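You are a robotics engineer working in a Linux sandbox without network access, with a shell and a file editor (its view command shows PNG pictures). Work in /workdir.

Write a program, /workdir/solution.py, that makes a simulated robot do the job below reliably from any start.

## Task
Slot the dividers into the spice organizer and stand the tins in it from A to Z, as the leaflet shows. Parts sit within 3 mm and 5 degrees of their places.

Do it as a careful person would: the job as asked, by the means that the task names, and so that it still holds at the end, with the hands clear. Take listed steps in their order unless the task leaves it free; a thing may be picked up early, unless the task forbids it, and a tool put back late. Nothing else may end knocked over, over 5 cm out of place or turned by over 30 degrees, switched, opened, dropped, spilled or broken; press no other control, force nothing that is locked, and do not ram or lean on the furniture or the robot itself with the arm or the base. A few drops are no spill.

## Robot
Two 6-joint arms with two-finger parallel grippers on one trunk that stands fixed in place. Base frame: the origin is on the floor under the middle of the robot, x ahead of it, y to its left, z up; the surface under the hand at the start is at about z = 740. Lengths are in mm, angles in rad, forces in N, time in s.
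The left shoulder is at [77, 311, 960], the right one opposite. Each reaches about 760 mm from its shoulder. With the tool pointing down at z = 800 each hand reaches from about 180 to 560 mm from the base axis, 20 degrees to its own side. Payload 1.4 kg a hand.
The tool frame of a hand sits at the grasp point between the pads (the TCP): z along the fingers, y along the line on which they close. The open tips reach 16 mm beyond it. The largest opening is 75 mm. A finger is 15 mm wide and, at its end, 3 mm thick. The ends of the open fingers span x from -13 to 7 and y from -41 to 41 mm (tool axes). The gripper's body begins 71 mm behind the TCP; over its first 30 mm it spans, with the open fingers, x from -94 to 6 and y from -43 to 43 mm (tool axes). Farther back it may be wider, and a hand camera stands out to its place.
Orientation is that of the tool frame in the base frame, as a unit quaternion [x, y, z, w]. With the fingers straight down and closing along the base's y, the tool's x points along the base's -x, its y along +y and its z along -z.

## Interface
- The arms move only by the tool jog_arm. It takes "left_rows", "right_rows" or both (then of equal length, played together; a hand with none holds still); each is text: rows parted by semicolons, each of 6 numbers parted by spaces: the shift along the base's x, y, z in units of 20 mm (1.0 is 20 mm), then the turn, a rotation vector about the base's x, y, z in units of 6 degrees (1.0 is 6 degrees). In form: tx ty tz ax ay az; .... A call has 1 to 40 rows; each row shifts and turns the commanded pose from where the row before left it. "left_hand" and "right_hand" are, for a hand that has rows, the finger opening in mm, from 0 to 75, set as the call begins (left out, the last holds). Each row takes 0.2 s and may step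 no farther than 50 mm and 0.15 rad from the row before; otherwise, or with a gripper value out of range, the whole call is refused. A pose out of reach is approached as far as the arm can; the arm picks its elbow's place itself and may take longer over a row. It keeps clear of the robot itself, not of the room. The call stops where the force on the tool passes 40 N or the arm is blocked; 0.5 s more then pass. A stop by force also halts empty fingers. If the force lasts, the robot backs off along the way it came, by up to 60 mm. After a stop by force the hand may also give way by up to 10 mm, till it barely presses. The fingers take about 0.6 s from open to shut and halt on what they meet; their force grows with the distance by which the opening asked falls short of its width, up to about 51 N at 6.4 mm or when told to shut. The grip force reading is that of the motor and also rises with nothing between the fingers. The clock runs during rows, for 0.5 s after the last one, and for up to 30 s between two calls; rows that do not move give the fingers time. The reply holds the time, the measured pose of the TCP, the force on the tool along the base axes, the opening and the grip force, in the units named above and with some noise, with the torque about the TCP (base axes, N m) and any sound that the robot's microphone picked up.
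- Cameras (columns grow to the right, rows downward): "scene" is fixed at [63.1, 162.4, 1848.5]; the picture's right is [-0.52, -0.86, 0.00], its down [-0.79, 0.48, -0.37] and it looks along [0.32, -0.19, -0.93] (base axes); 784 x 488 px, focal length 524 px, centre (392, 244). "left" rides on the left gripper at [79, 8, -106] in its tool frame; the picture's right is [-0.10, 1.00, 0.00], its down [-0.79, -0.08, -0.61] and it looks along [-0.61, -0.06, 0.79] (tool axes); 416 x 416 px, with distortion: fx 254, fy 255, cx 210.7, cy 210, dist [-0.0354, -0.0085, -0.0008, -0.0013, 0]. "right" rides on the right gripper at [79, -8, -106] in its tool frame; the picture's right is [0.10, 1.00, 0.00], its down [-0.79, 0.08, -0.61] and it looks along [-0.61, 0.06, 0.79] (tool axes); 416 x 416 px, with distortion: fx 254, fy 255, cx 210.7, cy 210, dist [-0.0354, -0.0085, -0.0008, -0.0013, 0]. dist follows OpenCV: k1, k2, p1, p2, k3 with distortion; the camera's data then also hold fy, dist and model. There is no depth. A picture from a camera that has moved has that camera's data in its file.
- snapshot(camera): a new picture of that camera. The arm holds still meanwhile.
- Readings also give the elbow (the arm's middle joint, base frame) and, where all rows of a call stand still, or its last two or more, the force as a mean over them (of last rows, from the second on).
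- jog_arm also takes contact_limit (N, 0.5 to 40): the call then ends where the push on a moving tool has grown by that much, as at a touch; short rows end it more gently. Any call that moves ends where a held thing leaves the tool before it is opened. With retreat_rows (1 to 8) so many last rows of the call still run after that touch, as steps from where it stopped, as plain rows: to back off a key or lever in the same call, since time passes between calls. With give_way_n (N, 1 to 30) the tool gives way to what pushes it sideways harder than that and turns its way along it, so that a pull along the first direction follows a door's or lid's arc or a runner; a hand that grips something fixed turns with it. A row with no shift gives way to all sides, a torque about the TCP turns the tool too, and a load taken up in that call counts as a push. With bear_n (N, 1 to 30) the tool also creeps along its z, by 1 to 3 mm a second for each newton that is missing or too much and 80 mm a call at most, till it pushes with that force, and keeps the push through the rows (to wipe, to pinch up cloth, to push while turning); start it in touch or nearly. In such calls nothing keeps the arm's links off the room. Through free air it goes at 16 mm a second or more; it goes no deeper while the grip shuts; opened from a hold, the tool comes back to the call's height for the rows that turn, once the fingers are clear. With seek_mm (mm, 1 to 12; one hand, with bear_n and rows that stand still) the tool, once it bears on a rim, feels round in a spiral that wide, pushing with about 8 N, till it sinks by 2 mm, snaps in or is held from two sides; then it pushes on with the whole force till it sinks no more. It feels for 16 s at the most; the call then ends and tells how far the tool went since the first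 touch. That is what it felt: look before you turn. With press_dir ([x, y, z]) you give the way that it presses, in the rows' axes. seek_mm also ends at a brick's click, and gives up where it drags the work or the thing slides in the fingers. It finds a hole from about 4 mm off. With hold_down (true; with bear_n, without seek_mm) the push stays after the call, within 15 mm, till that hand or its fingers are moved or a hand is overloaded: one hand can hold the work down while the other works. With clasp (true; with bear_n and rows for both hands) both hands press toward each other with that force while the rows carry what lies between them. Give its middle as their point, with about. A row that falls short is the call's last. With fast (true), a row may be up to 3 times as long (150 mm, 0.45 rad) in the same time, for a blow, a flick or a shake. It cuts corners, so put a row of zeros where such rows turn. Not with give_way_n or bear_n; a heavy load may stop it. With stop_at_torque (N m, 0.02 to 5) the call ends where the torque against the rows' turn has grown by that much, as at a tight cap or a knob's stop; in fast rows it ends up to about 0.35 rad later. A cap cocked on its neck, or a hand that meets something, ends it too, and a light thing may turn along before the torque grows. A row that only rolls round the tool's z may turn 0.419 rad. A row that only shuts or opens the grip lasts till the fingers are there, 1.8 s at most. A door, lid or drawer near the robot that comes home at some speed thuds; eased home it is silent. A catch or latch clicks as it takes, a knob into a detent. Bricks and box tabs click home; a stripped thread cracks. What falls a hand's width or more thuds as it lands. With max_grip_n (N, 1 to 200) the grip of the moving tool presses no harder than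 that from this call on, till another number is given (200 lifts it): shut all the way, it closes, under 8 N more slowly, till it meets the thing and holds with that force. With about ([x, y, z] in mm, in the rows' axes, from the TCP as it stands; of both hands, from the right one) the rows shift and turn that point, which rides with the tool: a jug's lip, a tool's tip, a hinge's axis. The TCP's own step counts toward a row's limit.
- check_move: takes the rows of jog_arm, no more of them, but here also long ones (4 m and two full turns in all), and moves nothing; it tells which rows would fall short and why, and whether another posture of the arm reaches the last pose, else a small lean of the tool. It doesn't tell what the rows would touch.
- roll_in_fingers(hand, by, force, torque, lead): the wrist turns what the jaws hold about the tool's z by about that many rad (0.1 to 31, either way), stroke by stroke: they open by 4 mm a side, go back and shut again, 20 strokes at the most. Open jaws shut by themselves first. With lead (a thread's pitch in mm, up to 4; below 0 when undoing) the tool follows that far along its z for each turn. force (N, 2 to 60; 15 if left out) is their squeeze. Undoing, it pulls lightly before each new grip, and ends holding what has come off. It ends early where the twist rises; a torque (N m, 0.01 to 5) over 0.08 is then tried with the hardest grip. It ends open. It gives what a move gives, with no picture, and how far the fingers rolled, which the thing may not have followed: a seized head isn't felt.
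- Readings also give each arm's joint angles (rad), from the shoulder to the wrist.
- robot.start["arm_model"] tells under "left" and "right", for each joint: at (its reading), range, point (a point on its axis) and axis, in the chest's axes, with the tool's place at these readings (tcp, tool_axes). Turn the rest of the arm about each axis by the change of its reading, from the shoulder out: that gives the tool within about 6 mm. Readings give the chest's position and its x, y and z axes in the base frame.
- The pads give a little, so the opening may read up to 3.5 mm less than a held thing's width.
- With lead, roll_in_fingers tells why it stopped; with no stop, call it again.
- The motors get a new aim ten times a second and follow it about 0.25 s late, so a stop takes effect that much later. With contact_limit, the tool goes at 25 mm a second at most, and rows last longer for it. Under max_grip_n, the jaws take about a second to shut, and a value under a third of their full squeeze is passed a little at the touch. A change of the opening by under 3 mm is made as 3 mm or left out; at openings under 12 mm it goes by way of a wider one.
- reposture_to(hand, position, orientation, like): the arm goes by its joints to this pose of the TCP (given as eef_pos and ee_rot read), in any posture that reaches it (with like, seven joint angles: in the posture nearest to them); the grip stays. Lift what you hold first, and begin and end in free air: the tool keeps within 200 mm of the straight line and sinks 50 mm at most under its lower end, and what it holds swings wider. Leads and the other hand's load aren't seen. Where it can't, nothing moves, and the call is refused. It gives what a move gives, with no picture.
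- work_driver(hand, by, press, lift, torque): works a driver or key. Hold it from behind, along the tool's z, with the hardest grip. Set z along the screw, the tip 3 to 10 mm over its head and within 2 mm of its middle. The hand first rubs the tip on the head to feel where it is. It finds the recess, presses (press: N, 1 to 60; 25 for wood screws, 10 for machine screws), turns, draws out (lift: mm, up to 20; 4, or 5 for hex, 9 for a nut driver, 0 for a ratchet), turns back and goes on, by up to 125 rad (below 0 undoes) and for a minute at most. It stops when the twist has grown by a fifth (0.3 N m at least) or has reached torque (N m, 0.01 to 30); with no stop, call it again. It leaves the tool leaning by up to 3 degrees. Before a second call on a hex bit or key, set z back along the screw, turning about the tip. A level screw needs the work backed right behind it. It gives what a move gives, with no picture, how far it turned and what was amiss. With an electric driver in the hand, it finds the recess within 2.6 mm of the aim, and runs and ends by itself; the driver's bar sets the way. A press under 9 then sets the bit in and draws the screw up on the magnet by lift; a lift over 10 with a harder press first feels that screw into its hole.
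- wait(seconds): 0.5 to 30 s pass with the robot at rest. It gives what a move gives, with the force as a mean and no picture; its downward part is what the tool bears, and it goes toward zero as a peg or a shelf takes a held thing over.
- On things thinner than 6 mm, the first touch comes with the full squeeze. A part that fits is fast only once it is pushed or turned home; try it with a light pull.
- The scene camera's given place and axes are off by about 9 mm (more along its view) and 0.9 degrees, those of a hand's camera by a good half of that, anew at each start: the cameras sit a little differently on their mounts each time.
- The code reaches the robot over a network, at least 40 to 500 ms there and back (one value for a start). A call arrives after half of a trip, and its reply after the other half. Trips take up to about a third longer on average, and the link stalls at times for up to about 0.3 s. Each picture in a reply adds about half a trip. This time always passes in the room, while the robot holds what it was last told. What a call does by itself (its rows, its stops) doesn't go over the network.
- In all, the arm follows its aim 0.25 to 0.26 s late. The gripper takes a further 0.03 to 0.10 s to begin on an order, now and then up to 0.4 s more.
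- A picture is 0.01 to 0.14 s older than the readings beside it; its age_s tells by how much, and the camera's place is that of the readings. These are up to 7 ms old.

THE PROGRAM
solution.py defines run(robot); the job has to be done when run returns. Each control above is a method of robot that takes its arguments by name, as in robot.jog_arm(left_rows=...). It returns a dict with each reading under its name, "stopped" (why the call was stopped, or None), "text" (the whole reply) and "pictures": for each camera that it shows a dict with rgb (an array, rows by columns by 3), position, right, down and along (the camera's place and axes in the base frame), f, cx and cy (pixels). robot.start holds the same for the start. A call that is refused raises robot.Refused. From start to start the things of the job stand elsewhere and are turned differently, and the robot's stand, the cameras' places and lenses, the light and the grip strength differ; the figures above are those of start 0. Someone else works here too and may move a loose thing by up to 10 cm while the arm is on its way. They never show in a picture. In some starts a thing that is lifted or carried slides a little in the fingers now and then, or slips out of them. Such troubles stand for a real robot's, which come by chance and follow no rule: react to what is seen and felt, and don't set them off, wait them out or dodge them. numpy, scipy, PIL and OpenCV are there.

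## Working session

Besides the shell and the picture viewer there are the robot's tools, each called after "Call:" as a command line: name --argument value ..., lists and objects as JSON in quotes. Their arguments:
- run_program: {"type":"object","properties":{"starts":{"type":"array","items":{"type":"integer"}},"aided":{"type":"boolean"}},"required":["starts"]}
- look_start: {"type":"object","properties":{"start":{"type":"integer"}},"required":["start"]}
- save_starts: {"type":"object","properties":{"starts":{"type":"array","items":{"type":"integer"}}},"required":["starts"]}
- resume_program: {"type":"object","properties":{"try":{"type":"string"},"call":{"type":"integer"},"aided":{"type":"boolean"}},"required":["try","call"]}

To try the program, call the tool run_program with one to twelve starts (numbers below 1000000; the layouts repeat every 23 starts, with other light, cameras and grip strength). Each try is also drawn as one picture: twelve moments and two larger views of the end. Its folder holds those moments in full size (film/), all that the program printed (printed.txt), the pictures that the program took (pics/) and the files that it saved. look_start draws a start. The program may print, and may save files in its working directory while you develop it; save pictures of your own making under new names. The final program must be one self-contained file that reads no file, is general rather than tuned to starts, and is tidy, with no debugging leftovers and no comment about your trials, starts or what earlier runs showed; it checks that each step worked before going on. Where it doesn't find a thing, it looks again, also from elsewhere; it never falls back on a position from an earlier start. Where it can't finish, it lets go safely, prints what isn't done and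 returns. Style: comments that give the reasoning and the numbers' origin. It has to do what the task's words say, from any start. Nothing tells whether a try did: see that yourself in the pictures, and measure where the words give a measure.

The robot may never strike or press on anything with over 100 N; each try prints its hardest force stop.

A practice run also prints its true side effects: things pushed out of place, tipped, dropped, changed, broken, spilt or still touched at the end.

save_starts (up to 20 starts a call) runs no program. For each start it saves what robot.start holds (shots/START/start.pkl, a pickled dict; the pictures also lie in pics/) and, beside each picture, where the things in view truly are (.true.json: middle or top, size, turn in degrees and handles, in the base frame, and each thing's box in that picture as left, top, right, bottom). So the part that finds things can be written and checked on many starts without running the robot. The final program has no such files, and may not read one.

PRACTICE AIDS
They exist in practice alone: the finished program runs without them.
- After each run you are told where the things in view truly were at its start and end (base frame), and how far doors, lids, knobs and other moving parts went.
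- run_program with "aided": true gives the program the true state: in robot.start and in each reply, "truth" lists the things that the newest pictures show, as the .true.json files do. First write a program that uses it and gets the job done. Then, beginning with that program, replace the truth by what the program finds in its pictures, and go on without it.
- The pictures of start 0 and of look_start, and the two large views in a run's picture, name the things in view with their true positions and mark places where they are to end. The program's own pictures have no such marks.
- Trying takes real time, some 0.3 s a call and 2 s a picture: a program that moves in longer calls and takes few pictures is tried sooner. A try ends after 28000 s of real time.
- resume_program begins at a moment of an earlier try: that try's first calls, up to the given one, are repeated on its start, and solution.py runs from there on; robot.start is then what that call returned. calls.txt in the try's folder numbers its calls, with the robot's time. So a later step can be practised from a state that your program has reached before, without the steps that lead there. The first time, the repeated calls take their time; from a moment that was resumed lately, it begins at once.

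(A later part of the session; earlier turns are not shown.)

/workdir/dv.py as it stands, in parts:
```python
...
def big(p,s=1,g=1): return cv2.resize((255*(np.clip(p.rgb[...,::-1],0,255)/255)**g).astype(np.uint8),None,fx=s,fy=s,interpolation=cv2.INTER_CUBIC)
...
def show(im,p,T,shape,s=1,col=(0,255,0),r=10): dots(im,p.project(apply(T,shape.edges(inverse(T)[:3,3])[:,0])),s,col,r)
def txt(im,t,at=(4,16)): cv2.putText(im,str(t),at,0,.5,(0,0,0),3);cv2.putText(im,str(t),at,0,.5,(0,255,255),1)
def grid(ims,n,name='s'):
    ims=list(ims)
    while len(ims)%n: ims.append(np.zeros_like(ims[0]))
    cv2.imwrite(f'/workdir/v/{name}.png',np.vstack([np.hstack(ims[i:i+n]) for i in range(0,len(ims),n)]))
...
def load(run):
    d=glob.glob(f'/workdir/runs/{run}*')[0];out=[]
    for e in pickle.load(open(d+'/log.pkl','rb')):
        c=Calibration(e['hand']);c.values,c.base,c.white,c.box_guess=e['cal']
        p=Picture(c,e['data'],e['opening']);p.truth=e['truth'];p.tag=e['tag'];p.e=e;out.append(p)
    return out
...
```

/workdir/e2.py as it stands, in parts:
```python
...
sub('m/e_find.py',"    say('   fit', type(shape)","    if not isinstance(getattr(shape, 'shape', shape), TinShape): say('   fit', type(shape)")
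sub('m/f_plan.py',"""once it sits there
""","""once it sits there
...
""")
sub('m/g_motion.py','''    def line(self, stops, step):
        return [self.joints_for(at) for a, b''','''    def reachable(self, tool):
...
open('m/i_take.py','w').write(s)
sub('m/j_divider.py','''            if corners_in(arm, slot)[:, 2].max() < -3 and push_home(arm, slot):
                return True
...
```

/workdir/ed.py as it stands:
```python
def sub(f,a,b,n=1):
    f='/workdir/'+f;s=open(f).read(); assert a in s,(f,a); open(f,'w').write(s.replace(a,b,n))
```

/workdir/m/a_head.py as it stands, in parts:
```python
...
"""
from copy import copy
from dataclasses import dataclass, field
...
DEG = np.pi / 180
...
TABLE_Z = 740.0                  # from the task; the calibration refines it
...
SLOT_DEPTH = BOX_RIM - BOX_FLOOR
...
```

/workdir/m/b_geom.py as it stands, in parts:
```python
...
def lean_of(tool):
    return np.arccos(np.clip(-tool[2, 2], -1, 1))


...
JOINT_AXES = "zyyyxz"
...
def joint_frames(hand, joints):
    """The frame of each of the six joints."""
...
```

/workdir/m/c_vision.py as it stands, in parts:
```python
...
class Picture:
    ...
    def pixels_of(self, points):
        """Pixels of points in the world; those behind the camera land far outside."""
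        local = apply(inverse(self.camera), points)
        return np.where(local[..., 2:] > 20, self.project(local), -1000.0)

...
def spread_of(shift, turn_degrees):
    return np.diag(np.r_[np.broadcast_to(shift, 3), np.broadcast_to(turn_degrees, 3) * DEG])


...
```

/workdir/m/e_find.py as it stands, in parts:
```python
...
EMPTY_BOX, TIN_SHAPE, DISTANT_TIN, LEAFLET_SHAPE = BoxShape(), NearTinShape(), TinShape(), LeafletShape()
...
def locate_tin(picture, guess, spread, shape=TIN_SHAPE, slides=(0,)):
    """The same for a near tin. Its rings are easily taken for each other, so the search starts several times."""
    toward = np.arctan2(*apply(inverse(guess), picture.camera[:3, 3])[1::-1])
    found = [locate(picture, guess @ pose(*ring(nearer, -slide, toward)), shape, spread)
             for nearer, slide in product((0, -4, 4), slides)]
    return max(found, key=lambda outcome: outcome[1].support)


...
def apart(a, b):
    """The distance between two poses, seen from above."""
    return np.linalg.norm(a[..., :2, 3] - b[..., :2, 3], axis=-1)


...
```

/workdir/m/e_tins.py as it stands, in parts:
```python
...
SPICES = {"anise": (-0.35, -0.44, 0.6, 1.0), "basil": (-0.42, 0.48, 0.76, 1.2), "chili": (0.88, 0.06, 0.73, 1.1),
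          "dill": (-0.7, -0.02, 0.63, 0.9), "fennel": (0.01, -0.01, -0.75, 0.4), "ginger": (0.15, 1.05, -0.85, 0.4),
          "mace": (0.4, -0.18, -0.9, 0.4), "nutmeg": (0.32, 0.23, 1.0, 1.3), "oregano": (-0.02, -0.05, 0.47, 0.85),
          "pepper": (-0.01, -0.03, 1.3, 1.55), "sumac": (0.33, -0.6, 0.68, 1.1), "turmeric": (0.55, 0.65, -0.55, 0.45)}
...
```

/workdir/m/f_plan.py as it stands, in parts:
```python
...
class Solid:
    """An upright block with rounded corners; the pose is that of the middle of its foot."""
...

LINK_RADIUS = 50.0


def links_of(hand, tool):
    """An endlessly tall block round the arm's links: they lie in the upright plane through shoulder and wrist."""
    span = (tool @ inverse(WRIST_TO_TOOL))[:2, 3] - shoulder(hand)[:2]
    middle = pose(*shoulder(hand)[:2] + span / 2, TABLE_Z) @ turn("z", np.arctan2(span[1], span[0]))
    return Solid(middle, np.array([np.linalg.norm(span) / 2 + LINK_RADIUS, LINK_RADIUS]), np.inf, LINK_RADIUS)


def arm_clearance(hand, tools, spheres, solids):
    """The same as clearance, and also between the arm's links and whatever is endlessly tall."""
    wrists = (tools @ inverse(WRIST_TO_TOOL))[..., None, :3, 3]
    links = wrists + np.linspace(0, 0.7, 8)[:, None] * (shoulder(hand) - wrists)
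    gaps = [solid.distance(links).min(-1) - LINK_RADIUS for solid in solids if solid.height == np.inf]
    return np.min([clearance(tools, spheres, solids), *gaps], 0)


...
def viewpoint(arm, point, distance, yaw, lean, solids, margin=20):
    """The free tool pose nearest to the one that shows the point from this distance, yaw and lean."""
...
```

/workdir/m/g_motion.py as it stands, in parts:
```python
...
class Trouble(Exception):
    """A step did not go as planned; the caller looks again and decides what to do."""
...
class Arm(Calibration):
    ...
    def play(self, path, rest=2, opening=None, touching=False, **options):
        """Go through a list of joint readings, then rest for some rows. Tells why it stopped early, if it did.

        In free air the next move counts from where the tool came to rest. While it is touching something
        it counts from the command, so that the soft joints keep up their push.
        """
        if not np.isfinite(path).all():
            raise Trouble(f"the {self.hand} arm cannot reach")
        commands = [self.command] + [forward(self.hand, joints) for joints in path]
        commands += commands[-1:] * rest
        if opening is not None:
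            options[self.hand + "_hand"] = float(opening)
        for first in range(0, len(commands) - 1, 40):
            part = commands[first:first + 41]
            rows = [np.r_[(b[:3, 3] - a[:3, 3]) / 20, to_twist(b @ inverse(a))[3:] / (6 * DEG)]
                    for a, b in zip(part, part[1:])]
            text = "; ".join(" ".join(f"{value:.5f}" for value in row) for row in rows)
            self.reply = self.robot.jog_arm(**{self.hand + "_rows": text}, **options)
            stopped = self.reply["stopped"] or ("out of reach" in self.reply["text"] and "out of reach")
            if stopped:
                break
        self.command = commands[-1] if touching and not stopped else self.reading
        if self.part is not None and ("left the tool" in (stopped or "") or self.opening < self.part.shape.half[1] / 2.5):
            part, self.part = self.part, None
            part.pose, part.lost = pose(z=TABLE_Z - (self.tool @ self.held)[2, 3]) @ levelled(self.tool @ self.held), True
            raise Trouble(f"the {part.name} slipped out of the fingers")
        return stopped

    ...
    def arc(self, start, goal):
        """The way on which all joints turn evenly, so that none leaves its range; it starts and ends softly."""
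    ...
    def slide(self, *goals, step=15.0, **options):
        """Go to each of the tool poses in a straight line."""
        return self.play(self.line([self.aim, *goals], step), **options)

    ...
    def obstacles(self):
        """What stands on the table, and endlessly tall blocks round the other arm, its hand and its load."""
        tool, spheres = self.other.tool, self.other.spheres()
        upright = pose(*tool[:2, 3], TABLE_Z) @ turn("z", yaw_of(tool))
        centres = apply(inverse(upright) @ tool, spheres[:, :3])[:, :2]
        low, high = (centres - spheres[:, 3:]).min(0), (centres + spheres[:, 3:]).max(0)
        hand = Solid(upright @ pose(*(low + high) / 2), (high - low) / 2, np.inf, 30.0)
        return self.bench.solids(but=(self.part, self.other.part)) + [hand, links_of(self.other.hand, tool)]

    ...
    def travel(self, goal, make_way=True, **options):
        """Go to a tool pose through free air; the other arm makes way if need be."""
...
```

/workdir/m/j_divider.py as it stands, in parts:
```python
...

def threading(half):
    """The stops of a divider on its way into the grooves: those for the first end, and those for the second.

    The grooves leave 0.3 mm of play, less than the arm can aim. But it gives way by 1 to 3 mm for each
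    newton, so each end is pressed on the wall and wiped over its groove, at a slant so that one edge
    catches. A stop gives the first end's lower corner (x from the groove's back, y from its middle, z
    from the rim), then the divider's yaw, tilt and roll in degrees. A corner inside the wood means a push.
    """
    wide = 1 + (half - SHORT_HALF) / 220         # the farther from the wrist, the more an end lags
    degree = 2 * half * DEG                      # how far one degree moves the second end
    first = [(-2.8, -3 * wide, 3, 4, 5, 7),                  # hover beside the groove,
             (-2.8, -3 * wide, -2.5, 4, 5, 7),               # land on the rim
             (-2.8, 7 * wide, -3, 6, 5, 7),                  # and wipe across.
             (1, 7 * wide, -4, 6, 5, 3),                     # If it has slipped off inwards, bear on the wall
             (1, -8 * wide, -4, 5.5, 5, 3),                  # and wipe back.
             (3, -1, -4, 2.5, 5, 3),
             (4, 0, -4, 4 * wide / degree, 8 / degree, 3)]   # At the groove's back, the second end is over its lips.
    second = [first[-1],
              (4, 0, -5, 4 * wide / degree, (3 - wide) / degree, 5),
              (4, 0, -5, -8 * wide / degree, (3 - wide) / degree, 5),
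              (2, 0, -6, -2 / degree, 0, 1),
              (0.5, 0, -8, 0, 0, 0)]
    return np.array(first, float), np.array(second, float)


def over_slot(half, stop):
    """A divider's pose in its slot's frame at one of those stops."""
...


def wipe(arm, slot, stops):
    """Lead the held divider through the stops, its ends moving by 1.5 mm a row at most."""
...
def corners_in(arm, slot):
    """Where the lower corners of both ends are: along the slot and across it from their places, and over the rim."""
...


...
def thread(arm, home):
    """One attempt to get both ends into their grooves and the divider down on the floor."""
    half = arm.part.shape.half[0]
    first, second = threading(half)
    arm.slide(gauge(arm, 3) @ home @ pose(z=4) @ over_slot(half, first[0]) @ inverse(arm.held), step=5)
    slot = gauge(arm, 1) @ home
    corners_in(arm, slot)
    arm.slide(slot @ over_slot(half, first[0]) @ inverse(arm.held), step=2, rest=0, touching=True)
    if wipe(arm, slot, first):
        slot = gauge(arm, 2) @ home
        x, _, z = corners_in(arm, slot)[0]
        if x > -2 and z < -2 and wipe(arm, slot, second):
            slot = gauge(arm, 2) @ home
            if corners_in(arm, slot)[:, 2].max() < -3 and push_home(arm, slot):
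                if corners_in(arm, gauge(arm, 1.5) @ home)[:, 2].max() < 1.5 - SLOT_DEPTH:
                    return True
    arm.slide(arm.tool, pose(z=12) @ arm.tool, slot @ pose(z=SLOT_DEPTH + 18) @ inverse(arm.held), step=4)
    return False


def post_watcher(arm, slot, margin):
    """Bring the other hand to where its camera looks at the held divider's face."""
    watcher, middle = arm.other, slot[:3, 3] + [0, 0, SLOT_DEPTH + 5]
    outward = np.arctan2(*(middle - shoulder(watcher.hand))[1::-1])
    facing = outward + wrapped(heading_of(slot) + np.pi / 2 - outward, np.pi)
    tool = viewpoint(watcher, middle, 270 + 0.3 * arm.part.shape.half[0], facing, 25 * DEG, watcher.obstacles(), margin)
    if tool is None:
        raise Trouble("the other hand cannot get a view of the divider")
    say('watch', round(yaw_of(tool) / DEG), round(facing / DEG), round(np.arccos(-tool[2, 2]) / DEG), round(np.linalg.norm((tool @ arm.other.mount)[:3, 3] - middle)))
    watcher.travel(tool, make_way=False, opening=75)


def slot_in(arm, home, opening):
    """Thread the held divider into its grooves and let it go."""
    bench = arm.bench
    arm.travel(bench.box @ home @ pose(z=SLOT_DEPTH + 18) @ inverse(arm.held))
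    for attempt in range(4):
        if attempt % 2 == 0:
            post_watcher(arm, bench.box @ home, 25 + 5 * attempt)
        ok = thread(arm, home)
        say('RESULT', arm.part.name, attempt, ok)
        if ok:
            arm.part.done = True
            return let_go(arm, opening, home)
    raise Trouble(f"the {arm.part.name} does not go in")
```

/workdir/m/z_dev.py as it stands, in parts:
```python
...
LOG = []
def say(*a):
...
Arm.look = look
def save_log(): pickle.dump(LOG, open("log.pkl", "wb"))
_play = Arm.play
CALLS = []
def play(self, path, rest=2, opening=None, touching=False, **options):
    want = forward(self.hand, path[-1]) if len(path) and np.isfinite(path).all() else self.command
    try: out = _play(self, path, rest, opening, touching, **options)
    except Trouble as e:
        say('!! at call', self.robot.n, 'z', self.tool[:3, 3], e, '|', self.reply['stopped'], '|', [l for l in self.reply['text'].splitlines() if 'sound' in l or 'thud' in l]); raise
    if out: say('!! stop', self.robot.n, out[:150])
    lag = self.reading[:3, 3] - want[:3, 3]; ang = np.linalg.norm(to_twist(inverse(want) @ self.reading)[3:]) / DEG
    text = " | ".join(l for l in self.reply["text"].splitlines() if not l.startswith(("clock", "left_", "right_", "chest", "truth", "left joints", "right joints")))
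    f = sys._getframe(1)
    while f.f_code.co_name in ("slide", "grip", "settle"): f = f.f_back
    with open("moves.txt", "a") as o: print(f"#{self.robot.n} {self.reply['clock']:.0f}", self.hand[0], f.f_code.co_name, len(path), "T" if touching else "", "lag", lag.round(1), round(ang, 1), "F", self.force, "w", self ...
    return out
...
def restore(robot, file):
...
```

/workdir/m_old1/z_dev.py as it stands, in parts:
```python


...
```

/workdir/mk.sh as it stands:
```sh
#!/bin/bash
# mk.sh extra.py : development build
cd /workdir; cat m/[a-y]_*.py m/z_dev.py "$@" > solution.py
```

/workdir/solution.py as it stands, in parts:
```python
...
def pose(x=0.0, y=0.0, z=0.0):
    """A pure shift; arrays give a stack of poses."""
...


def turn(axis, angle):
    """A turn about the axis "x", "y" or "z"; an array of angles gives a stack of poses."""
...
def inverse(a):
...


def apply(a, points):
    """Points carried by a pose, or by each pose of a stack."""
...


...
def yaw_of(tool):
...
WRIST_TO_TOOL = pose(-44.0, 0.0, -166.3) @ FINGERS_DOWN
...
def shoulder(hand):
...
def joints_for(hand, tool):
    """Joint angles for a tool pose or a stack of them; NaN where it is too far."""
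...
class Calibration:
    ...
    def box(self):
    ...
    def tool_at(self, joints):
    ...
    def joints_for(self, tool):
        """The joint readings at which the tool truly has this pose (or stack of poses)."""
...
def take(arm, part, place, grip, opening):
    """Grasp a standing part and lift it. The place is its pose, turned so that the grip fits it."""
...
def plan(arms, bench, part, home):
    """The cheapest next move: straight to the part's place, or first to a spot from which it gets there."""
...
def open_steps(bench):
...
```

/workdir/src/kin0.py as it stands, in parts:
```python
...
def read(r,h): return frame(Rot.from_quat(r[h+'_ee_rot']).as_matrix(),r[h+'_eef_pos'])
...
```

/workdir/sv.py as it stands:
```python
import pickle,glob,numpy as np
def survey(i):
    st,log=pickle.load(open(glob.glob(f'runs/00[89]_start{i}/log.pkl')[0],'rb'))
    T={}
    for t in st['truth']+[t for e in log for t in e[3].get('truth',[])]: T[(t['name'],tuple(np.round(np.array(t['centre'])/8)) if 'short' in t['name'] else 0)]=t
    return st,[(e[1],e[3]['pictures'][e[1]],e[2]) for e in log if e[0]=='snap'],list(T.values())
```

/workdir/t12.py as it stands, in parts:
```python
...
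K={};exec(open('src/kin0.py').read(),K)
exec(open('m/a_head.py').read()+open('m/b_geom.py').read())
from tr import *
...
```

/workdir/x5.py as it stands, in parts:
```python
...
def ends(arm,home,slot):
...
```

```bash
cd /workdir; cat > /tmp/e.py <<'EOF'
import sys;sys.path.insert(0,'/workdir')
from ed import sub
sub('m/f_plan.py','''LINK_RADIUS = 50.0


def links_of(hand, tool):
    """An endlessly tall block round the arm's links: they lie in the upright plane through shoulder and wrist."""
    span = (tool @ inverse(WRIST_TO_TOOL))[:2, 3] - shoulder(hand)[:2]
    middle = pose(*shoulder(hand)[:2] + span / 2, TABLE_Z) @ turn("z", np.arctan2(span[1], span[0]))
    return Solid(middle, np.array([np.linalg.norm(span) / 2 + LINK_RADIUS, LINK_RADIUS]), np.inf, LINK_RADIUS)
''','''LINK_RADIUS = 50.0
WRIST_MOTOR = 45.0               # the links go on by this much beyond the wrist
ARM_MARGIN = 15.0                # the robot keeps its arms apart by their readings, which are some way off


def links_of(hand, tool):
    """An endlessly tall block round the arm's links: they lie in the upright plane through shoulder and wrist."""
    span = (tool @ inverse(WRIST_TO_TOOL))[:2, 3] - shoulder(hand)[:2]
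    length, radius = np.linalg.norm(span) + WRIST_MOTOR, LINK_RADIUS + ARM_MARGIN
    middle = pose(*shoulder(hand)[:2], TABLE_Z) @ turn("z", np.arctan2(span[1], span[0])) @ pose(length / 2)
    return Solid(middle, np.array([length / 2 + radius, radius]), np.inf, radius)
''')
sub('m/f_plan.py','''    links = wrists + np.linspace(0, 0.7, 8)[:, None] * (shoulder(hand) - wrists)
''','''    inward = (shoulder(hand) - wrists) / np.linalg.norm(shoulder(hand) - wrists, axis=-1, keepdims=True)
    links = wrists + np.arange(-WRIST_MOTOR, 250, 40)[:, None] * inward
''')
sub('m/g_motion.py','(high - low) / 2, np.inf, 30.0)','(high - low) / 2 + ARM_MARGIN, np.inf, 30.0)')
sub('m/g_motion.py','''        if stopped:
            raise Trouble(f"the {self.hand} arm was stopped on its way: {stopped}")
''','''        if stopped:
            reached = np.argmin(np.abs(path - joints_for(self.hand, self.reading)).max(1))
            self.play(self.arc(self.aim, self.tool_at(path[max(reached - 4, 0)])))       # back off the way it came
            raise Trouble(f"the {self.hand} arm was stopped on its way: {stopped}")
''')
sub('m/j_divider.py','''    tool = viewpoint(watcher, middle, 270 + 0.3 * arm.part.shape.half[0], facing, 25 * DEG, watcher.obstacles(), margin)
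    if tool is None:
        raise Trouble("the other hand cannot get a view of the divider")
    say('watch', round(yaw_of(tool) / DEG), round(facing / DEG), round(np.arccos(-tool[2, 2]) / DEG), round(np.linalg.norm((tool @ arm.other.mount)[:3, 3] - middle)))
    watcher.travel(tool, make_way=False, opening=75)
''','''    for extra in (0, 20, 40):
        tool = viewpoint(watcher, middle, 270 + 0.3 * arm.part.shape.half[0], facing, 25 * DEG, watcher.obstacles(), margin + extra)
        if tool is not None:
            say('watch', round(yaw_of(tool) / DEG), round(facing / DEG), round(np.arccos(-tool[2, 2]) / DEG), round(np.linalg.norm((tool @ arm.other.mount)[:3, 3] - middle)))
            with suppress(Trouble):
                return watcher.travel(tool, make_way=False, opening=75)
    raise Trouble("the other hand cannot get a view of the divider")
''')
sub('m/j_divider.py','25 + 5 * attempt','16 + 5 * attempt')
sub('m/a_head.py','from copy import copy','from contextlib import suppress\nfrom copy import copy')
# threading
sub('m/j_divider.py','def threading(half):','def threading(half, lags=(0.0, 0.0)):')
sub('m/j_divider.py','''             (3, -1, -4, 2.5, 5, 3),
             (4, 0, -4, 4 * wide / degree, 8 / degree, 3)]   # At the groove's back, the second end is over its lips.
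    second = [first[-1],
              (4, 0, -5, 4 * wide / degree, (3 - wide) / degree, 5),
              (4, 0, -5, -8 * wide / degree, (3 - wide) / degree, 5),
              (2, 0, -6, -2 / degree, 0, 1),
              (0.5, 0, -8, 0, 0, 0)]
''','''             (3, -1, -5, 2.5, 5, 3),
             (5, 0, -6, 4 * wide / degree, 9 / degree, 3)]   # At the groove's back, the second end is over its lips.
    # Bearing on the groove's back lifts both ends by their lags. Landing lifts the first end by 2 mm more.
    near, far = -7 - lags[0], -2 - wide - lags[1]
    second = [first[-1],
              (5, 0, near, 4 * wide / degree, (far - near) / degree, 4),
              (5, 0, near, -8 * wide / degree, (far - near) / degree, 4),
              (3, 0, near - 1, -2 / degree, 0, 1),
              (1, 0, near - 3, 0, 0, 0)]
''')
sub('m/j_divider.py','''    first, second = threading(half)
''','''    first, _ = threading(half)
''')
sub('m/j_divider.py','''        x, _, z = corners_in(arm, slot)[0]
        if x > -2 and z < -2 and wipe(arm, slot, second):
''','''        ends = corners_in(arm, slot)
        lags = np.clip(ends[:, 2] - apply(over_slot(half, first[-1]), [(half, 0, 0), (-half, 0, 0)])[:, 2] + SLOT_DEPTH, -1, 6)
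        say('  lags', lags)
        if ends[0, 0] > -2 and ends[0, 2] < -1.5 and wipe(arm, slot, threading(half, lags)[1]):
''')
sub('m/j_divider.py','.max() < 1.5 - SLOT_DEPTH','.max() < 4 - SLOT_DEPTH')
sub('m/z_dev.py','''    lag = self.reading''','''    CALLS.append((self.hand, want, self.reading, self.force, self.reply[self.hand + "_moment"], touching, rest))
    lag = self.reading''')
sub('m/z_dev.py','def save_log(): pickle.dump(LOG, open("log.pkl", "wb"))','def save_log(): pickle.dump(LOG, open("log.pkl", "wb")); pickle.dump(CALLS, open("calls.pkl", "wb"))')
EOF
python3 /tmp/e.py; cat > x11.py <<'EOF'
import glob
def main(robot):
    robot.n=N0
    arms,bench=restore(robot,glob.glob(f'/workdir/runs/{RUN}*/cp{N0}.pkl')[0])
    steps=[h for n,h in open_steps(bench) if n.startswith('short')]
    part=min([p for p in bench.parts if p.name.startswith('short')],key=lambda part: (part.done, part.lost, part.lost or part.pose[0, 3]))
    move=plan(arms,bench,part,steps[0]);arm=move.arm
    take(arm,part,move.start,move.grip,20)
    for home in steps[:3]:
        try:
            move=plan(arms,bench,part,home)
            if not move.final: continue
            home=inverse(bench.box)@move.goal
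            arm.travel(bench.box @ home @ pose(z=SLOT_DEPTH + 18) @ inverse(arm.held))
            post_watcher(arm,bench.box@home,16)
            for k in range(2):
                ok=thread(arm,home);say('RESULT',ok)
                if ok: arm.slide(arm.tool,bench.box@home@pose(z=SLOT_DEPTH+18)@inverse(arm.held),step=4)
        except Trouble as e: say('TROUBLE',e)
EOF
echo "RUN='034_start3';N0=144" > /tmp/r.py; ./mk.sh /tmp/r.py x11.py; python3 -c "import ast;ast.parse(open('solution.py').read())"
```

```text
(no output)
```

Call:
resume_program --try "034_start3" --call 144 --aided true

```text
start 3: the program ran to its end; ended at 525 s after 116 calls; force stops 0; side effects: spices short1 is still touched; picture: runs/036_start3/film.png
truly, at the start (base frame, mm): spice organizer middle [541.0, -37.0, 764.0], turned -98.0 degrees; short divider middle [367.0, -325.0, 764.0], turned -92.0 degrees; short divider middle [403.0, -326.0, 764.0], turned -92.0 degrees; short divider middle [439.0, -327.0, 764.0], turned -92.0 degrees; short divider middle [475.0, -328.0, 764.0], turned -92.0 degrees; short divider middle [511.0, -329.0, 764.0], turned -92.0 degrees; long divider middle [506.0, -437.0, 764.0], turned -2.0 degrees; anise tin middle [644.0, 466.0, 775.0], turned 39.0 degrees; basil tin middle [358.0, -20.0, 775.0], turned 49.0 degrees; chili tin middle [691.0, -177.0, 775.0], turned -25.0 degrees; dill tin middle [512.0, 290.0, 779.0], turned -67.0 degrees; fennel tin middle [590.0, -309.0, 779.0], turned -4.0 degrees; ginger tin middle [392.0, 56.0, 775.0], turned 174.0 degrees; mace tin middle [591.0, 310.0, 779.0], turned -76.0 degrees; nutmeg tin middle [509.0, -549.0, 775.0], turned 87.0 degrees; oregano tin middle [403.0,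 344.0, 779.0], turned 125.0 degrees
truly, at the end (base frame, mm): spice organizer middle [540.0, -37.0, 764.0], turned -98.0 degrees; short divider middle [555.0, 72.0, 769.0], turned 172.0 degrees; short divider middle [533.0, -91.0, 826.0], turned -7.0 degrees; short divider middle [439.0, -327.0, 764.0], turned -92.0 degrees; short divider middle [475.0, -328.0, 764.0], turned -92.0 degrees; short divider middle [511.0, -329.0, 764.0], turned -92.0 degrees; long divider middle [506.0, -437.0, 764.0], turned -2.0 degrees; anise tin middle [644.0, 466.0, 775.0], turned 39.0 degrees; basil tin middle [358.0, -20.0, 775.0], turned 49.0 degrees; chili tin middle [691.0, -177.0, 775.0], turned -25.0 degrees; dill tin middle [512.0, 290.0, 779.0], turned -67.0 degrees; fennel tin middle [589.0, -309.0, 779.0], turned -4.0 degrees; ginger tin middle [392.0, 56.0, 775.0], turned 174.0 degrees; mace tin middle [591.0, 310.0, 779.0], turned -76.0 degrees; nutmeg tin middle [509.0, -549.0, 775.0], turned 87.0 degrees; oregano tin middle [403.0, 344.0, 779.0], turned 125.0 degrees
```

```bash
cd /workdir; cat > th.sh <<'EOF'
#!/bin/bash
for d in /workdir/runs/$1*; do echo "== $d"; grep -E 'PLAN|RESULT|ends|lags|watch|TROUBLE|!!' $d/log.txt | sed -e 's/  */ /g' -e 's/held.*//' -e 's/ ends//' -e 's/F \[[^]]*\]//' | cut -c1-110 | awk '/^ \[|lags/{printf "%s", $0; next} {print " " $0}'; grep -A12 Traceback $d/printed.txt; done
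EOF
chmod +x th.sh; ./th.sh 036
```

```text
== /workdir/runs/036_start3
 PLAN short divider right lean 30 x 15.0 cost 4.6 True [ 409.65 -327.27]
 PLAN short divider right lean 30 x 15.0 cost 3.4 True [ 411.02 -326.54]
 watch -87 -97 45 287
 [ -1.8 -5. 6.1 -1.2 -13.3 15.4]   [ 0. 0.2 -4.7 0.6 -3.6 6.3]   lags [1.26 3.28] [-0.8 -0.2 -8.8 -0.8 0.4 -8.4]   [ 0.2 0.4 -40.4 0.2 -0.4 -39.3]   RESULT True
 [ -0.5 -3.6 7.3 0.2 -11.2 16.5]   [-2.4 -4.8 -0.8 -1.7 -8.6 10.9]   lags [5.19 6. ] RESULT False
 PLAN short divider right lean 30 x 15.0 cost 2.7 True [ 411.02 -326.54]
 watch -87 -97 45 287
 [ -1.8 -4.9 4.2 -1.1 -12.7 13.4]   [ 0.2 -0.4 -3.4 0.9 -4.9 7.9]   lags [2.6 4.94] [-0.3 0.7 -9.6 -0.3 0.7 -9.5]   [ 0.6 -0.2 -40.4 0.6 -0.5 -39.7]   RESULT True
 [ -0.5 -4.2 6.4 0.2 -12.6 15.7]   [ 0.3 -0.6 -5. 1. -4.3 6.1]   lags [0.97 3.06] [-0.2 0. -9.3 -0.2 -0. -8.9]   [ -0.1 -0.5 -40.3 -0.1 -0.9 -39.3]   RESULT True
 PLAN short divider right lean 30 x 15.0 cost 2.4 True [ 411.02 -326.54]
 watch -87 -97 45 287
 [ -2.1 -2.1 2.5 -1.4 -10.5 11.6]   [ 0.7 -0.4 -2.7 1.2 -4.1 7.9]   lags [3.32 4.88] [ -0.1 -0.6 -10. -0.1 -0.5 -9.7]   [ -0.3 -0.4 -39.7 -0.3 -0.6 -39.2]   RESULT True
 [ -0.6 -4.8 7.6 0. -12.5 16.7]   [ 0.1 -0.3 -4.4 0.7 -4.7 6.6]   lags [1.55 3.61] [-0.7 0.6 -8.7 -0.7 -0.7 -9.1]   [ 0.2 0.3 -39.2 0.2 -0.9 -39.5]   RESULT True
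```

```bash
cd /workdir; cat > t61.py <<'EOF'
from dv import *
C=pickle.load(open('runs/036_start3/calls.pkl','rb'));D=[];Tq=[]
for h,want,rd,F,M,t,rest in C:
    if h!='right': continue
    q=joints_for(h,rd);d=joints_for(h,want)-q;fr=joint_frames(h,q)
    tau=[(np.cross((rd[:3,3]-f[:3,3])/1000,F)+M)@f[:3,'xyz'.index(a)] for f,a in zip(fr,JOINT_AXES)]
    D.append(d);Tq.append(tau)
D=np.array(D);Tq=np.array(Tq)
for j in range(6):
    k=np.polyfit(D[:,j],Tq[:,j],1);print(j,'K',k.round(2),'rms d',(D[:,j].std()/DEG).round(2),'res',(Tq[:,j]-np.polyval(k,D[:,j])).std().round(3),'tau rms',Tq[:,j].std().round(3), np.percentile(np.abs(D[:,j])/DEG,[25,50,75]))
EOF
python3 t61.py; echo "RUN='034_start1';N0=54" > /tmp/r.py; ./mk.sh /tmp/r.py x11.py
```

```text
0 K [-49.88   0.01] rms d 0.11 res 0.296 tau rms 0.31 [0.03 0.08 0.13]
1 K [-3.64 -0.09] rms d 0.37 res 0.651 tau rms 0.652 [0.2  0.36 0.51]
2 K [-22.68  -0.08] rms d 0.61 res 0.631 tau rms 0.676 [0.14 0.28 0.62]
3 K [3.94 0.04] rms d 0.66 res 0.543 tau rms 0.545 [0.19 0.35 0.67]
4 K [ 3.58 -0.  ] rms d 0.28 res 0.098 tau rms 0.1 [0.08 0.18 0.31]
5 K [-1.13  0.  ] rms d 0.31 res 0.079 tau rms 0.079 [0.11 0.18 0.35]
```

Call:
resume_program --try "034_start1" --call 54 --aided true

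```text
start 1: the program ran to its end; ended at 309 s after 122 calls; force stops 0; side effects: spices short0 is still touched; picture: runs/037_start1/film.png
truly, at the start (base frame, mm): spice organizer middle [471.0, -120.0, 764.0], turned -91.0 degrees; short divider middle [324.0, -418.0, 764.0], turned -93.0 degrees; short divider middle [360.0, -420.0, 764.0], turned -93.0 degrees; short divider middle [396.0, -421.0, 764.0], turned -93.0 degrees; short divider middle [432.0, -423.0, 764.0], turned -93.0 degrees; short divider middle [468.0, -425.0, 764.0], turned -93.0 degrees; long divider middle [461.0, -533.0, 764.0], turned -3.0 degrees; anise tin middle [585.0, -107.0, 775.0], turned -18.0 degrees; basil tin middle [348.0, 11.0, 775.0], turned -172.0 degrees; chili tin middle [527.0, -444.0, 779.0], turned 38.0 degrees; dill tin middle [423.0, 218.0, 779.0], turned -139.0 degrees; fennel tin middle [617.0, -184.0, 775.0], turned -153.0 degrees; ginger tin middle [320.0, -203.0, 775.0], turned 3.0 degrees; mace tin middle [750.0, 296.0, 775.0], turned 179.0 degrees; nutmeg tin middle [421.0, -627.0, 775.0], turned 80.0 degrees; oregano tin middle [561.0, 345.0, 775.0], turned 46.0 degrees
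truly, at the end (base frame, mm): spice organizer middle [471.0, -120.0, 764.0], turned -91.0 degrees; short divider middle [472.0, -120.0, 826.0], turned -1.0 degrees; short divider middle [360.0, -420.0, 764.0], turned -93.0 degrees; short divider middle [396.0, -421.0, 764.0], turned -93.0 degrees; short divider middle [432.0, -423.0, 764.0], turned -93.0 degrees; short divider middle [468.0, -425.0, 764.0], turned -93.0 degrees; long divider middle [461.0, -533.0, 764.0], turned -3.0 degrees; anise tin middle [585.0, -107.0, 775.0], turned -18.0 degrees; basil tin middle [348.0, 11.0, 775.0], turned -172.0 degrees; chili tin middle [527.0, -444.0, 779.0], turned 38.0 degrees; dill tin middle [423.0, 218.0, 779.0], turned -139.0 degrees; fennel tin middle [617.0, -184.0, 775.0], turned -153.0 degrees; ginger tin middle [320.0, -203.0, 775.0], turned 3.0 degrees; mace tin middle [750.0, 296.0, 775.0], turned 179.0 degrees; nutmeg tin middle [421.0, -627.0, 775.0], turned 80.0 degrees; oregano tin middle [561.0, 345.0, 775.0], turned 46.0 degrees
```

```bash
cd /workdir; ./th.sh 037; grep -n -A60 'CHECKPOINT 515' runs/034_start1/log.txt | grep -v 'fit' | cut -c1-150 | head -40
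```

```text
== /workdir/runs/037_start1
 PLAN short divider right lean 15 x 0.0 cost 0.9 True [ 323.38 -419.81]
 PLAN short divider right lean 15 x 0.0 cost 0.3 True [ 323.64 -420.72]
 watch -81 -91 38 307
 [ -0.9 -3.4 4.4 -0.1 -12.4 14.2]   [-0.4 0. -6.4 0.3 -4.5 5.1]   lags [-0.42 2.08] [ 0.1 -0.1 -7.1 0.1 0.1 -7.8]   [ 0.4 -0.5 -41.5 0.4 -0.3 -41. ]   RESULT True
 [ -1.6 -3.1 6. -0.9 -11.1 15.4]   [-0.4 -0.3 -5.6 0.2 -4.6 5.4]   lags [0.39 2.44] [ 0.2 0.1 -10. 0.2 -0.4 -10.3]   [ 0.7 -0.4 -41.1 0.7 -0.9 -41.1]   RESULT True
 PLAN short divider right lean 15 x 0.0 cost 0.3 True [ 323.64 -420.72]
 watch -81 -91 38 307
 [ -2.2 -5.2 5. -1.5 -12.5 14.5]   [ 0.4 0.1 -4.8 1.1 -4.5 6.7]   lags [1.16 3.71] [ -0.1 0.5 -10.2 -0.1 -0. -9.9]   [ -0.5 0.5 -40.5 -0.4 0.1 -38.7]   RESULT True
 [ -1.7 -3.4 7.7 -1. -11.2 17.5]   [ 0.6 -0.3 -5.9 1.2 -4.6 5.1]   lags [0.14 2.16] [-0.3 0.5 -9.3 -0.3 0.4 -9.8]   [ 0.2 -0.3 -40.2 0.2 -0.7 -40. ]   RESULT True
 PLAN short divider right lean 15 x 0.0 cost 0.2 True [ 323.64 -420.72]
 watch -91 -91 38 307
 [ -2.4 -4.9 6.4 -1.7 -13.4 15.9]   [ 0.3 -0.2 -6.7 0.9 -4.6 4.5]   lags [-0.66 1.46] [ 0.6 0.1 -9.5 0.6 0.5 -10. ]   [ 0.3 0.1 -40.2 0.3 0.2 -40.1]   RESULT True
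 [ -1.9 -3. 8. -1.1 -10.6 18.7]   [ 0.2 -0.4 -6.2 0.9 -5.3 4.8]   lags [-0.22 1.86] [-0.1 0.4 -8.5 -0.1 0.6 -9.7]   [ 0.5 -0.6 -39.5 0.5 -0.4 -39.9]   RESULT True
555:CHECKPOINT 515 mace tin pic 183 t 888
556-PLAN mace tin left lean 55 x 0.0 cost 4.7 True [747.19 296.49]
557-TROUBLE the mace tin is not where it was
558-  SEEN mace tin [745.31 291.55 741.61] vote 0.4 other 0.0 5
559-  SEEN oregano tin [562.47 337.79 741.86] vote 0.07 other 0.0 9
560-PLAN mace tin left lean 55 x 0.0 cost 4.8 True [745.31 291.55]
561-  SEEN mace tin [735.11 289.27 741.88] vote 0.12 other 0.0 10
562-   sight 188 0.19 18 [-2.99 -1.95 -1.83]
563-TROUBLE the mace tin is not where it was
564-  SEEN mace tin [742.27 289.77 742.05] vote 0.28 other 0.0 7
565-PLAN mace tin left lean 55 x 0.0 cost 4.8 True [742.27 289.77]
566-TROUBLE the mace tin is not where it was
567-  SEEN mace tin [742.35 293.61 742.  ] vote 0.46 other 0.01 4
568-PLAN mace tin left lean 55 x 0.0 cost 4.7 True [742.35 293.61]
569-TROUBLE the mace tin is not where it was
570-  SEEN mace tin [744.66 291.96 741.7 ] vote 0.44 other 0.0 3
571-PLAN mace tin left lean 55 x 0.0 cost 4.8 True [744.66 291.96]
572-TROUBLE the mace tin is not where it was
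573-  SEEN mace tin [743.93 292.78 742.  ] vote 0.38 other 0.0 1
574-PLAN mace tin left lean 55 x 0.0 cost 4.7 True [743.93 292.78]
575-  SEEN mace tin [732.42 289.41 742.35] vote 0.11 other 0.0 12
576-   sight 205 0.29 27 [ 2.19 -1.12  3.31]
577-   sight 206 0.18 18 [-3.72 -5.34  5.4 ]
578-TROUBLE the mace tin is not where it was
579-  SEEN mace tin [744.02 290.72 741.31] vote 0.28 other 0.0 14
580-PLAN mace tin left lean 55 x 0.0 cost 4.8 True [744.02 290.72]
581-  SEEN mace tin [733.47 291.99 742.06] vote 0.05 other 0.0 11
582-   sight 211 0.29 27 [ 1.08 -1.78  2.97]
583-   sight 212 0.21 20 [-3.27  0.1  -7.76]
584-TROUBLE the mace tin is not where it was
585-  SEEN mace tin [743.24 290.19 742.04] vote 0.29 other 0.0 11
586-PLAN mace tin left lean 55 x 0.0 cost 4.7 True [743.24 290.19]
587-TROUBLE the mace tin is not where it was
588-  SEEN mace tin [745.62 291.94 741.36] vote 0.44 other 0.0 3
589-PLAN mace tin left lean 55 x 0.0 cost 4.8 True [745.62 291.94]
590-TROUBLE the mace tin is not where it was
591-  SEEN mace tin [744.86 292.88 741.77] vote 0.32 other 0.0 1
592-PLAN mace tin left lean 55 x 0.0 cost 4.7 True [744.86 292.88]
593-  SEEN mace tin [737.95 293.95 742.17] vote 0.06 other 0.0 7
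594-   sight 225 0.19 18 [-4.18  0.25 -3.24]
```

```bash
cd /workdir; cat > t62.py <<'EOF'
from dv import *
P=load(sys.argv[1]);ims=[]
for k in eval(sys.argv[2]):
    p=P[k];t=[t for T in [p.truth or []] for t in T if sys.argv[3] in t['name']]
    q=p.e['parts'][6+list(SPICES).index(sys.argv[3])][0]
    c=p.pixels_of(apply(q,(0,0,40)));x0,y0=np.clip(np.rint(c).astype(int)-70,0,416-140)
    im=big(p,3,.8);show(im,p,inverse(p.camera)@q,TIN_SHAPE,3,r=14);im2=big(p,3,.8)
    a=np.vstack([i[y0*3:y0*3+420,x0*3:x0*3+420] for i in (im2,im)]);txt(a,f'{k} {p.tag} d{np.linalg.norm(p.camera[:3,3]-q[:3,3]):.0f} l{lean_of(p.tool)/DEG:.0f}');ims.append(a)
grid(ims,len(ims))
EOF
python3 t62.py 034_start1 '(183,187,188,206)' mace
```

```text
(no output)
```

View /workdir/v/s.png

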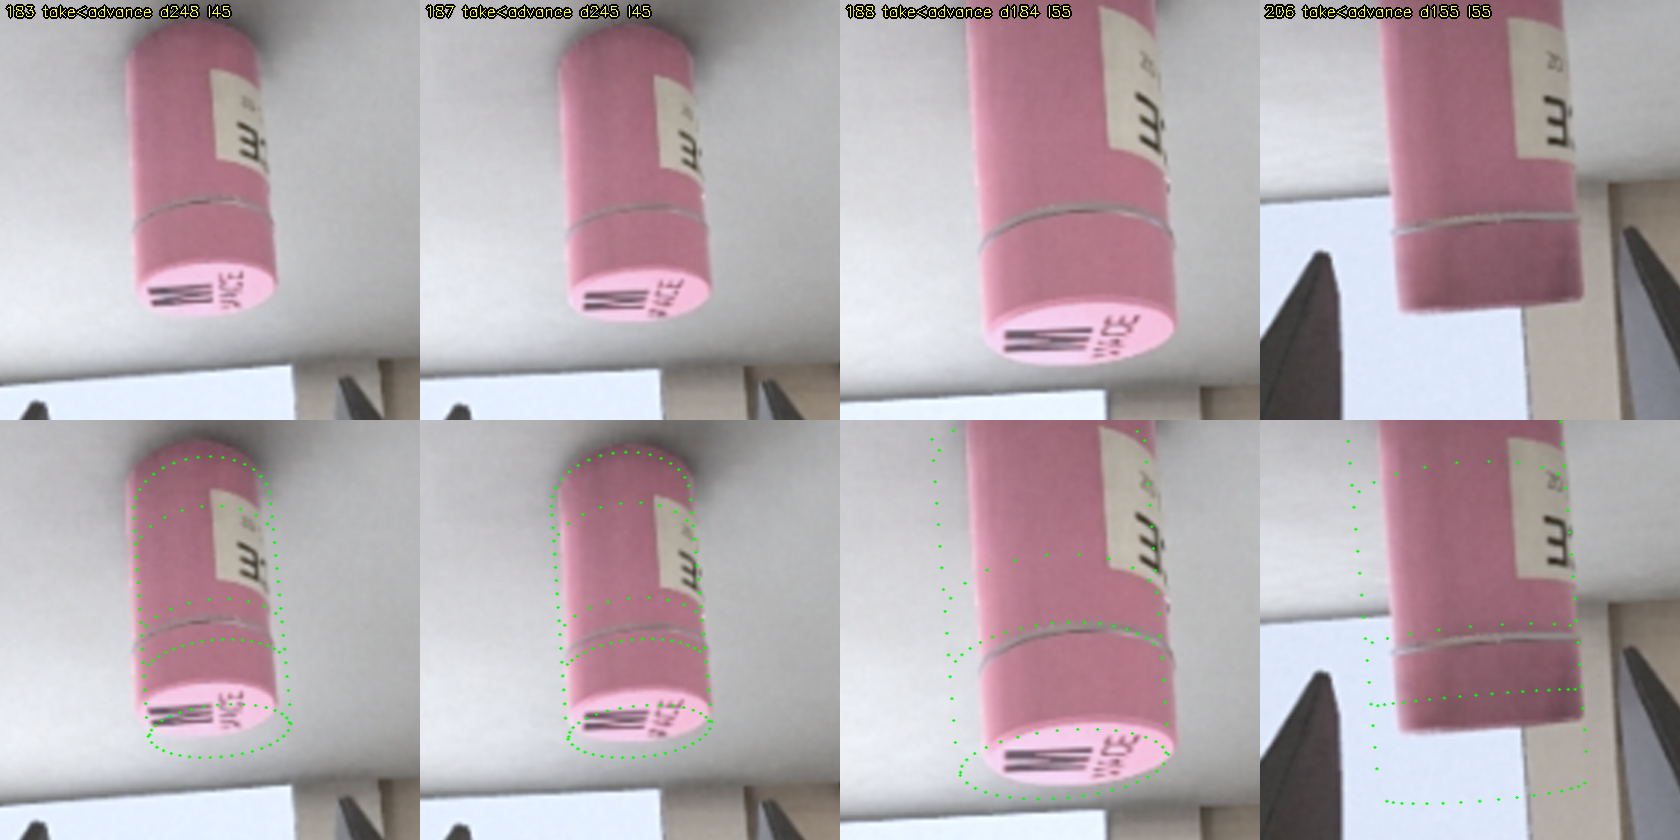

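```bash
cd /workdir; cat > t63.py <<'EOF'
from dv import *
for run in ('034_start1','034_start2','034_start3','032_start0','032_start7'):
  P=load(run);print(run)
  for k,p in enumerate(P):
    if p.tag.startswith('take') and p.e['part'] is None:
        c=p.camera[:3,3];cand=[t for t in p.truth or [] if ' tin' in t['name']]
        if not cand: continue
        t=min(cand,key=lambda t:np.linalg.norm(np.array(t['centre'][:2])-p.tool[:2,3]));T=pose(*t['centre'][:2],t['foot_top_z'][0])
        if apart(T,p.tool)>130 or lean_of(p.tool)<24*DEG or p.opening<40 or abs(t['centre'][2]-777)>3: continue
        f,fit=max([locate_tin(p,pose(z=z)@T,spread_of((8,8,4),(.4,.4,.01))) for z in (-5,0,5)],key=lambda o:o[1].support)
        o=T[:2,3]-shoulder(p.e['hand'])[:2];R=np.linalg.norm(o);e=(f-T)[:3,3]
        print(k,t['name'][:4],p.e['hand'][0],'R',round(R),'lean',round(lean_of(p.tool)/DEG),'d',round(np.linalg.norm(c-T[:3,3])),'rad,side,z',np.r_[e[:2]@o/R,np.cross(o/R,e[:2]),e[2]].round(1),round(fit.share,2))
EOF
python3 t63.py 2>&1 | grep -v Deprec | awk 'NR<14 || NR>34' | head -90
```

```text
  print(k,t['name'][:4],p.e['hand'][0],'R',round(R),'lean',round(lean_of(p.tool)/DEG),'d',round(np.linalg.norm(c-T[:3,3])),'rad,side,z',np.r_[e[:2]@o/R,np.cross(o/R,e[:2]),e[2]].round(1),round(fit.share,2))
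034_start1
144 anis r R 559 lean 25 d 225 rad,side,z [ 0.2 -4.3 -1.9] 0.52
145 anis r R 559 lean 25 d 177 rad,side,z [ 0.2 -4.5 -1.6] 0.46
162 dill r R 633 lean 38 d 230 rad,side,z [ 1.7 -2.   2.6] 0.39
163 dill r R 633 lean 41 d 195 rad,side,z [ 1.7 -4.1  2. ] 0.35
164 dill r R 633 lean 40 d 165 rad,side,z [ 2.1 -3.3  3.5] 0.46
171 fenn r R 569 lean 31 d 218 rad,side,z [-0.2 -4.1 -1.1] 0.57
172 fenn r R 569 lean 30 d 176 rad,side,z [ 0.1 -3.3 -2.2] 0.51
183 mace l R 690 lean 45 d 251 rad,side,z [ 1.3 -2.  -6. ] 0.41
187 mace l R 690 lean 45 d 250 rad,side,z [ 0.2 -2.9 -4.5] 0.41
188 mace l R 690 lean 55 d 198 rad,side,z [ 4.1 -0.1 -6.6] 0.5
192 mace l R 690 lean 45 d 253 rad,side,z [ 1.6 -2.1 -5.1] 0.41
212 chil r R 520 lean 25 d 222 rad,side,z [ 1.6 -4.3 -0.5] 0.5
213 chil r R 520 lean 25 d 179 rad,side,z [ 0.4 -4.1 -0.5] 0.46
221 dill l R 416 lean 40 d 195 rad,side,z [2.2 1.1 0.5] 0.52
222 dill l R 416 lean 40 d 165 rad,side,z [ 2.2 -0.7  0.1] 0.44
229 fenn r R 613 lean 31 d 240 rad,side,z [ 1.6 -2.5 -1.1] 0.6
230 fenn r R 613 lean 34 d 211 rad,side,z [ 1.7 -3.6 -1.5] 0.6
231 fenn r R 613 lean 35 d 171 rad,side,z [ 1.3 -3.4 -2.2] 0.46
234 ging l R 550 lean 30 d 237 rad,side,z [ 2.7 -1.8 -1.1] 0.51
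235 ging l R 550 lean 55 d 179 rad,side,z [ 5.6  1.3 -1.2] 0.49
236 ging l R 550 lean 55 d 147 rad,side,z [ 2.9  0.6 -1.4] 0.43
251 nutm r R 574 lean 30 d 213 rad,side,z [ 1.9 -4.8 -1.9] 0.51
252 nutm r R 574 lean 31 d 174 rad,side,z [ 1.7 -3.9 -1.7] 0.51
257 oreg r R 617 lean 30 d 238 rad,side,z [ 2.9 -0.9 -1.9] 0.51
258 oreg r R 617 lean 35 d 210 rad,side,z [ 2.5 -1.7 -1.1] 0.43
259 oreg r R 617 lean 35 d 171 rad,side,z [ 1.4 -2.4 -1.2] 0.49
034_start3
399 anis l R 607 lean 30 d 234 rad,side,z [ 6.9  2.5 -0.9] 0.56
400 anis l R 607 lean 40 d 187 rad,side,z [ 7.8  2.5 -1.6] 0.46
401 anis l R 607 lean 40 d 147 rad,side,z [ 6.3  1.4 -0.7] 0.45
411 basi r R 409 lean 40 d 186 rad,side,z [ 7.7 -5.8  1. ] 0.48
412 basi r R 409 lean 40 d 150 rad,side,z [ 7.1 -5.4  1.5] 0.49
419 chil r R 643 lean 30 d 263 rad,side,z [ 7.7 -3.6 -0.8] 0.58
420 chil r R 643 lean 40 d 185 rad,side,z [ 7.3 -2.4 -0.4] 0.49
421 chil r R 643 lean 40 d 149 rad,side,z [ 7.6 -1.9 -0.9] 0.58
427 dill l R 452 lean 45 d 175 rad,side,z [6.5 1.6 0.1] 0.57
428 dill l R 452 lean 45 d 145 rad,side,z [ 6.2  1.8 -0.1] 0.51
437 fenn r R 529 lean 25 d 202 rad,side,z [ 8.5 -2.4 -0. ] 0.52
438 fenn r R 529 lean 25 d 160 rad,side,z [ 8.4 -2.1 -0. ] 0.42
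449 mace l R 531 lean 25 d 202 rad,side,z [ 6.2  1.3 -0.8] 0.59
450 mace l R 531 lean 25 d 163 rad,side,z [ 6.1  1.8 -1.4] 0.56
458 nutm r R 513 lean 35 d 191 rad,side,z [8.1 0.9 0.9] 0.44
459 nutm r R 513 lean 35 d 153 rad,side,z [7.5 3.9 1. ] 0.4
464 oreg l R 346 lean 30 d 199 rad,side,z [6.3 0.7 0.7] 0.43
465 oreg l R 346 lean 30 d 158 rad,side,z [5.9 2.5 0.5] 0.39
032_start0
114 anis l R 652 lean 37 d 233 rad,side,z [ 3.7  3.  -4.2] 0.5
115 anis l R 652 lean 55 d 182 rad,side,z [ 6.2  5.7 -3.5] 0.46
116 anis l R 652 lean 55 d 148 rad,side,z [ 4.4  4.8 -4.4] 0.46
122 basi l R 512 lean 45 d 189 rad,side,z [ 3.5  4.4 -1. ] 0.46
123 basi l R 512 lean 45 d 158 rad,side,z [ 2.8  3.1 -1.3] 0.41
032_start7
125 dill r R 608 lean 30 d 233 rad,side,z [ 0.4 -2.   2.4] 0.53
126 dill r R 608 lean 35 d 206 rad,side,z [ 0.4 -4.1  1.9] 0.51
127 dill r R 608 lean 35 d 176 rad,side,z [ 0.3 -3.6  2.4] 0.49
```

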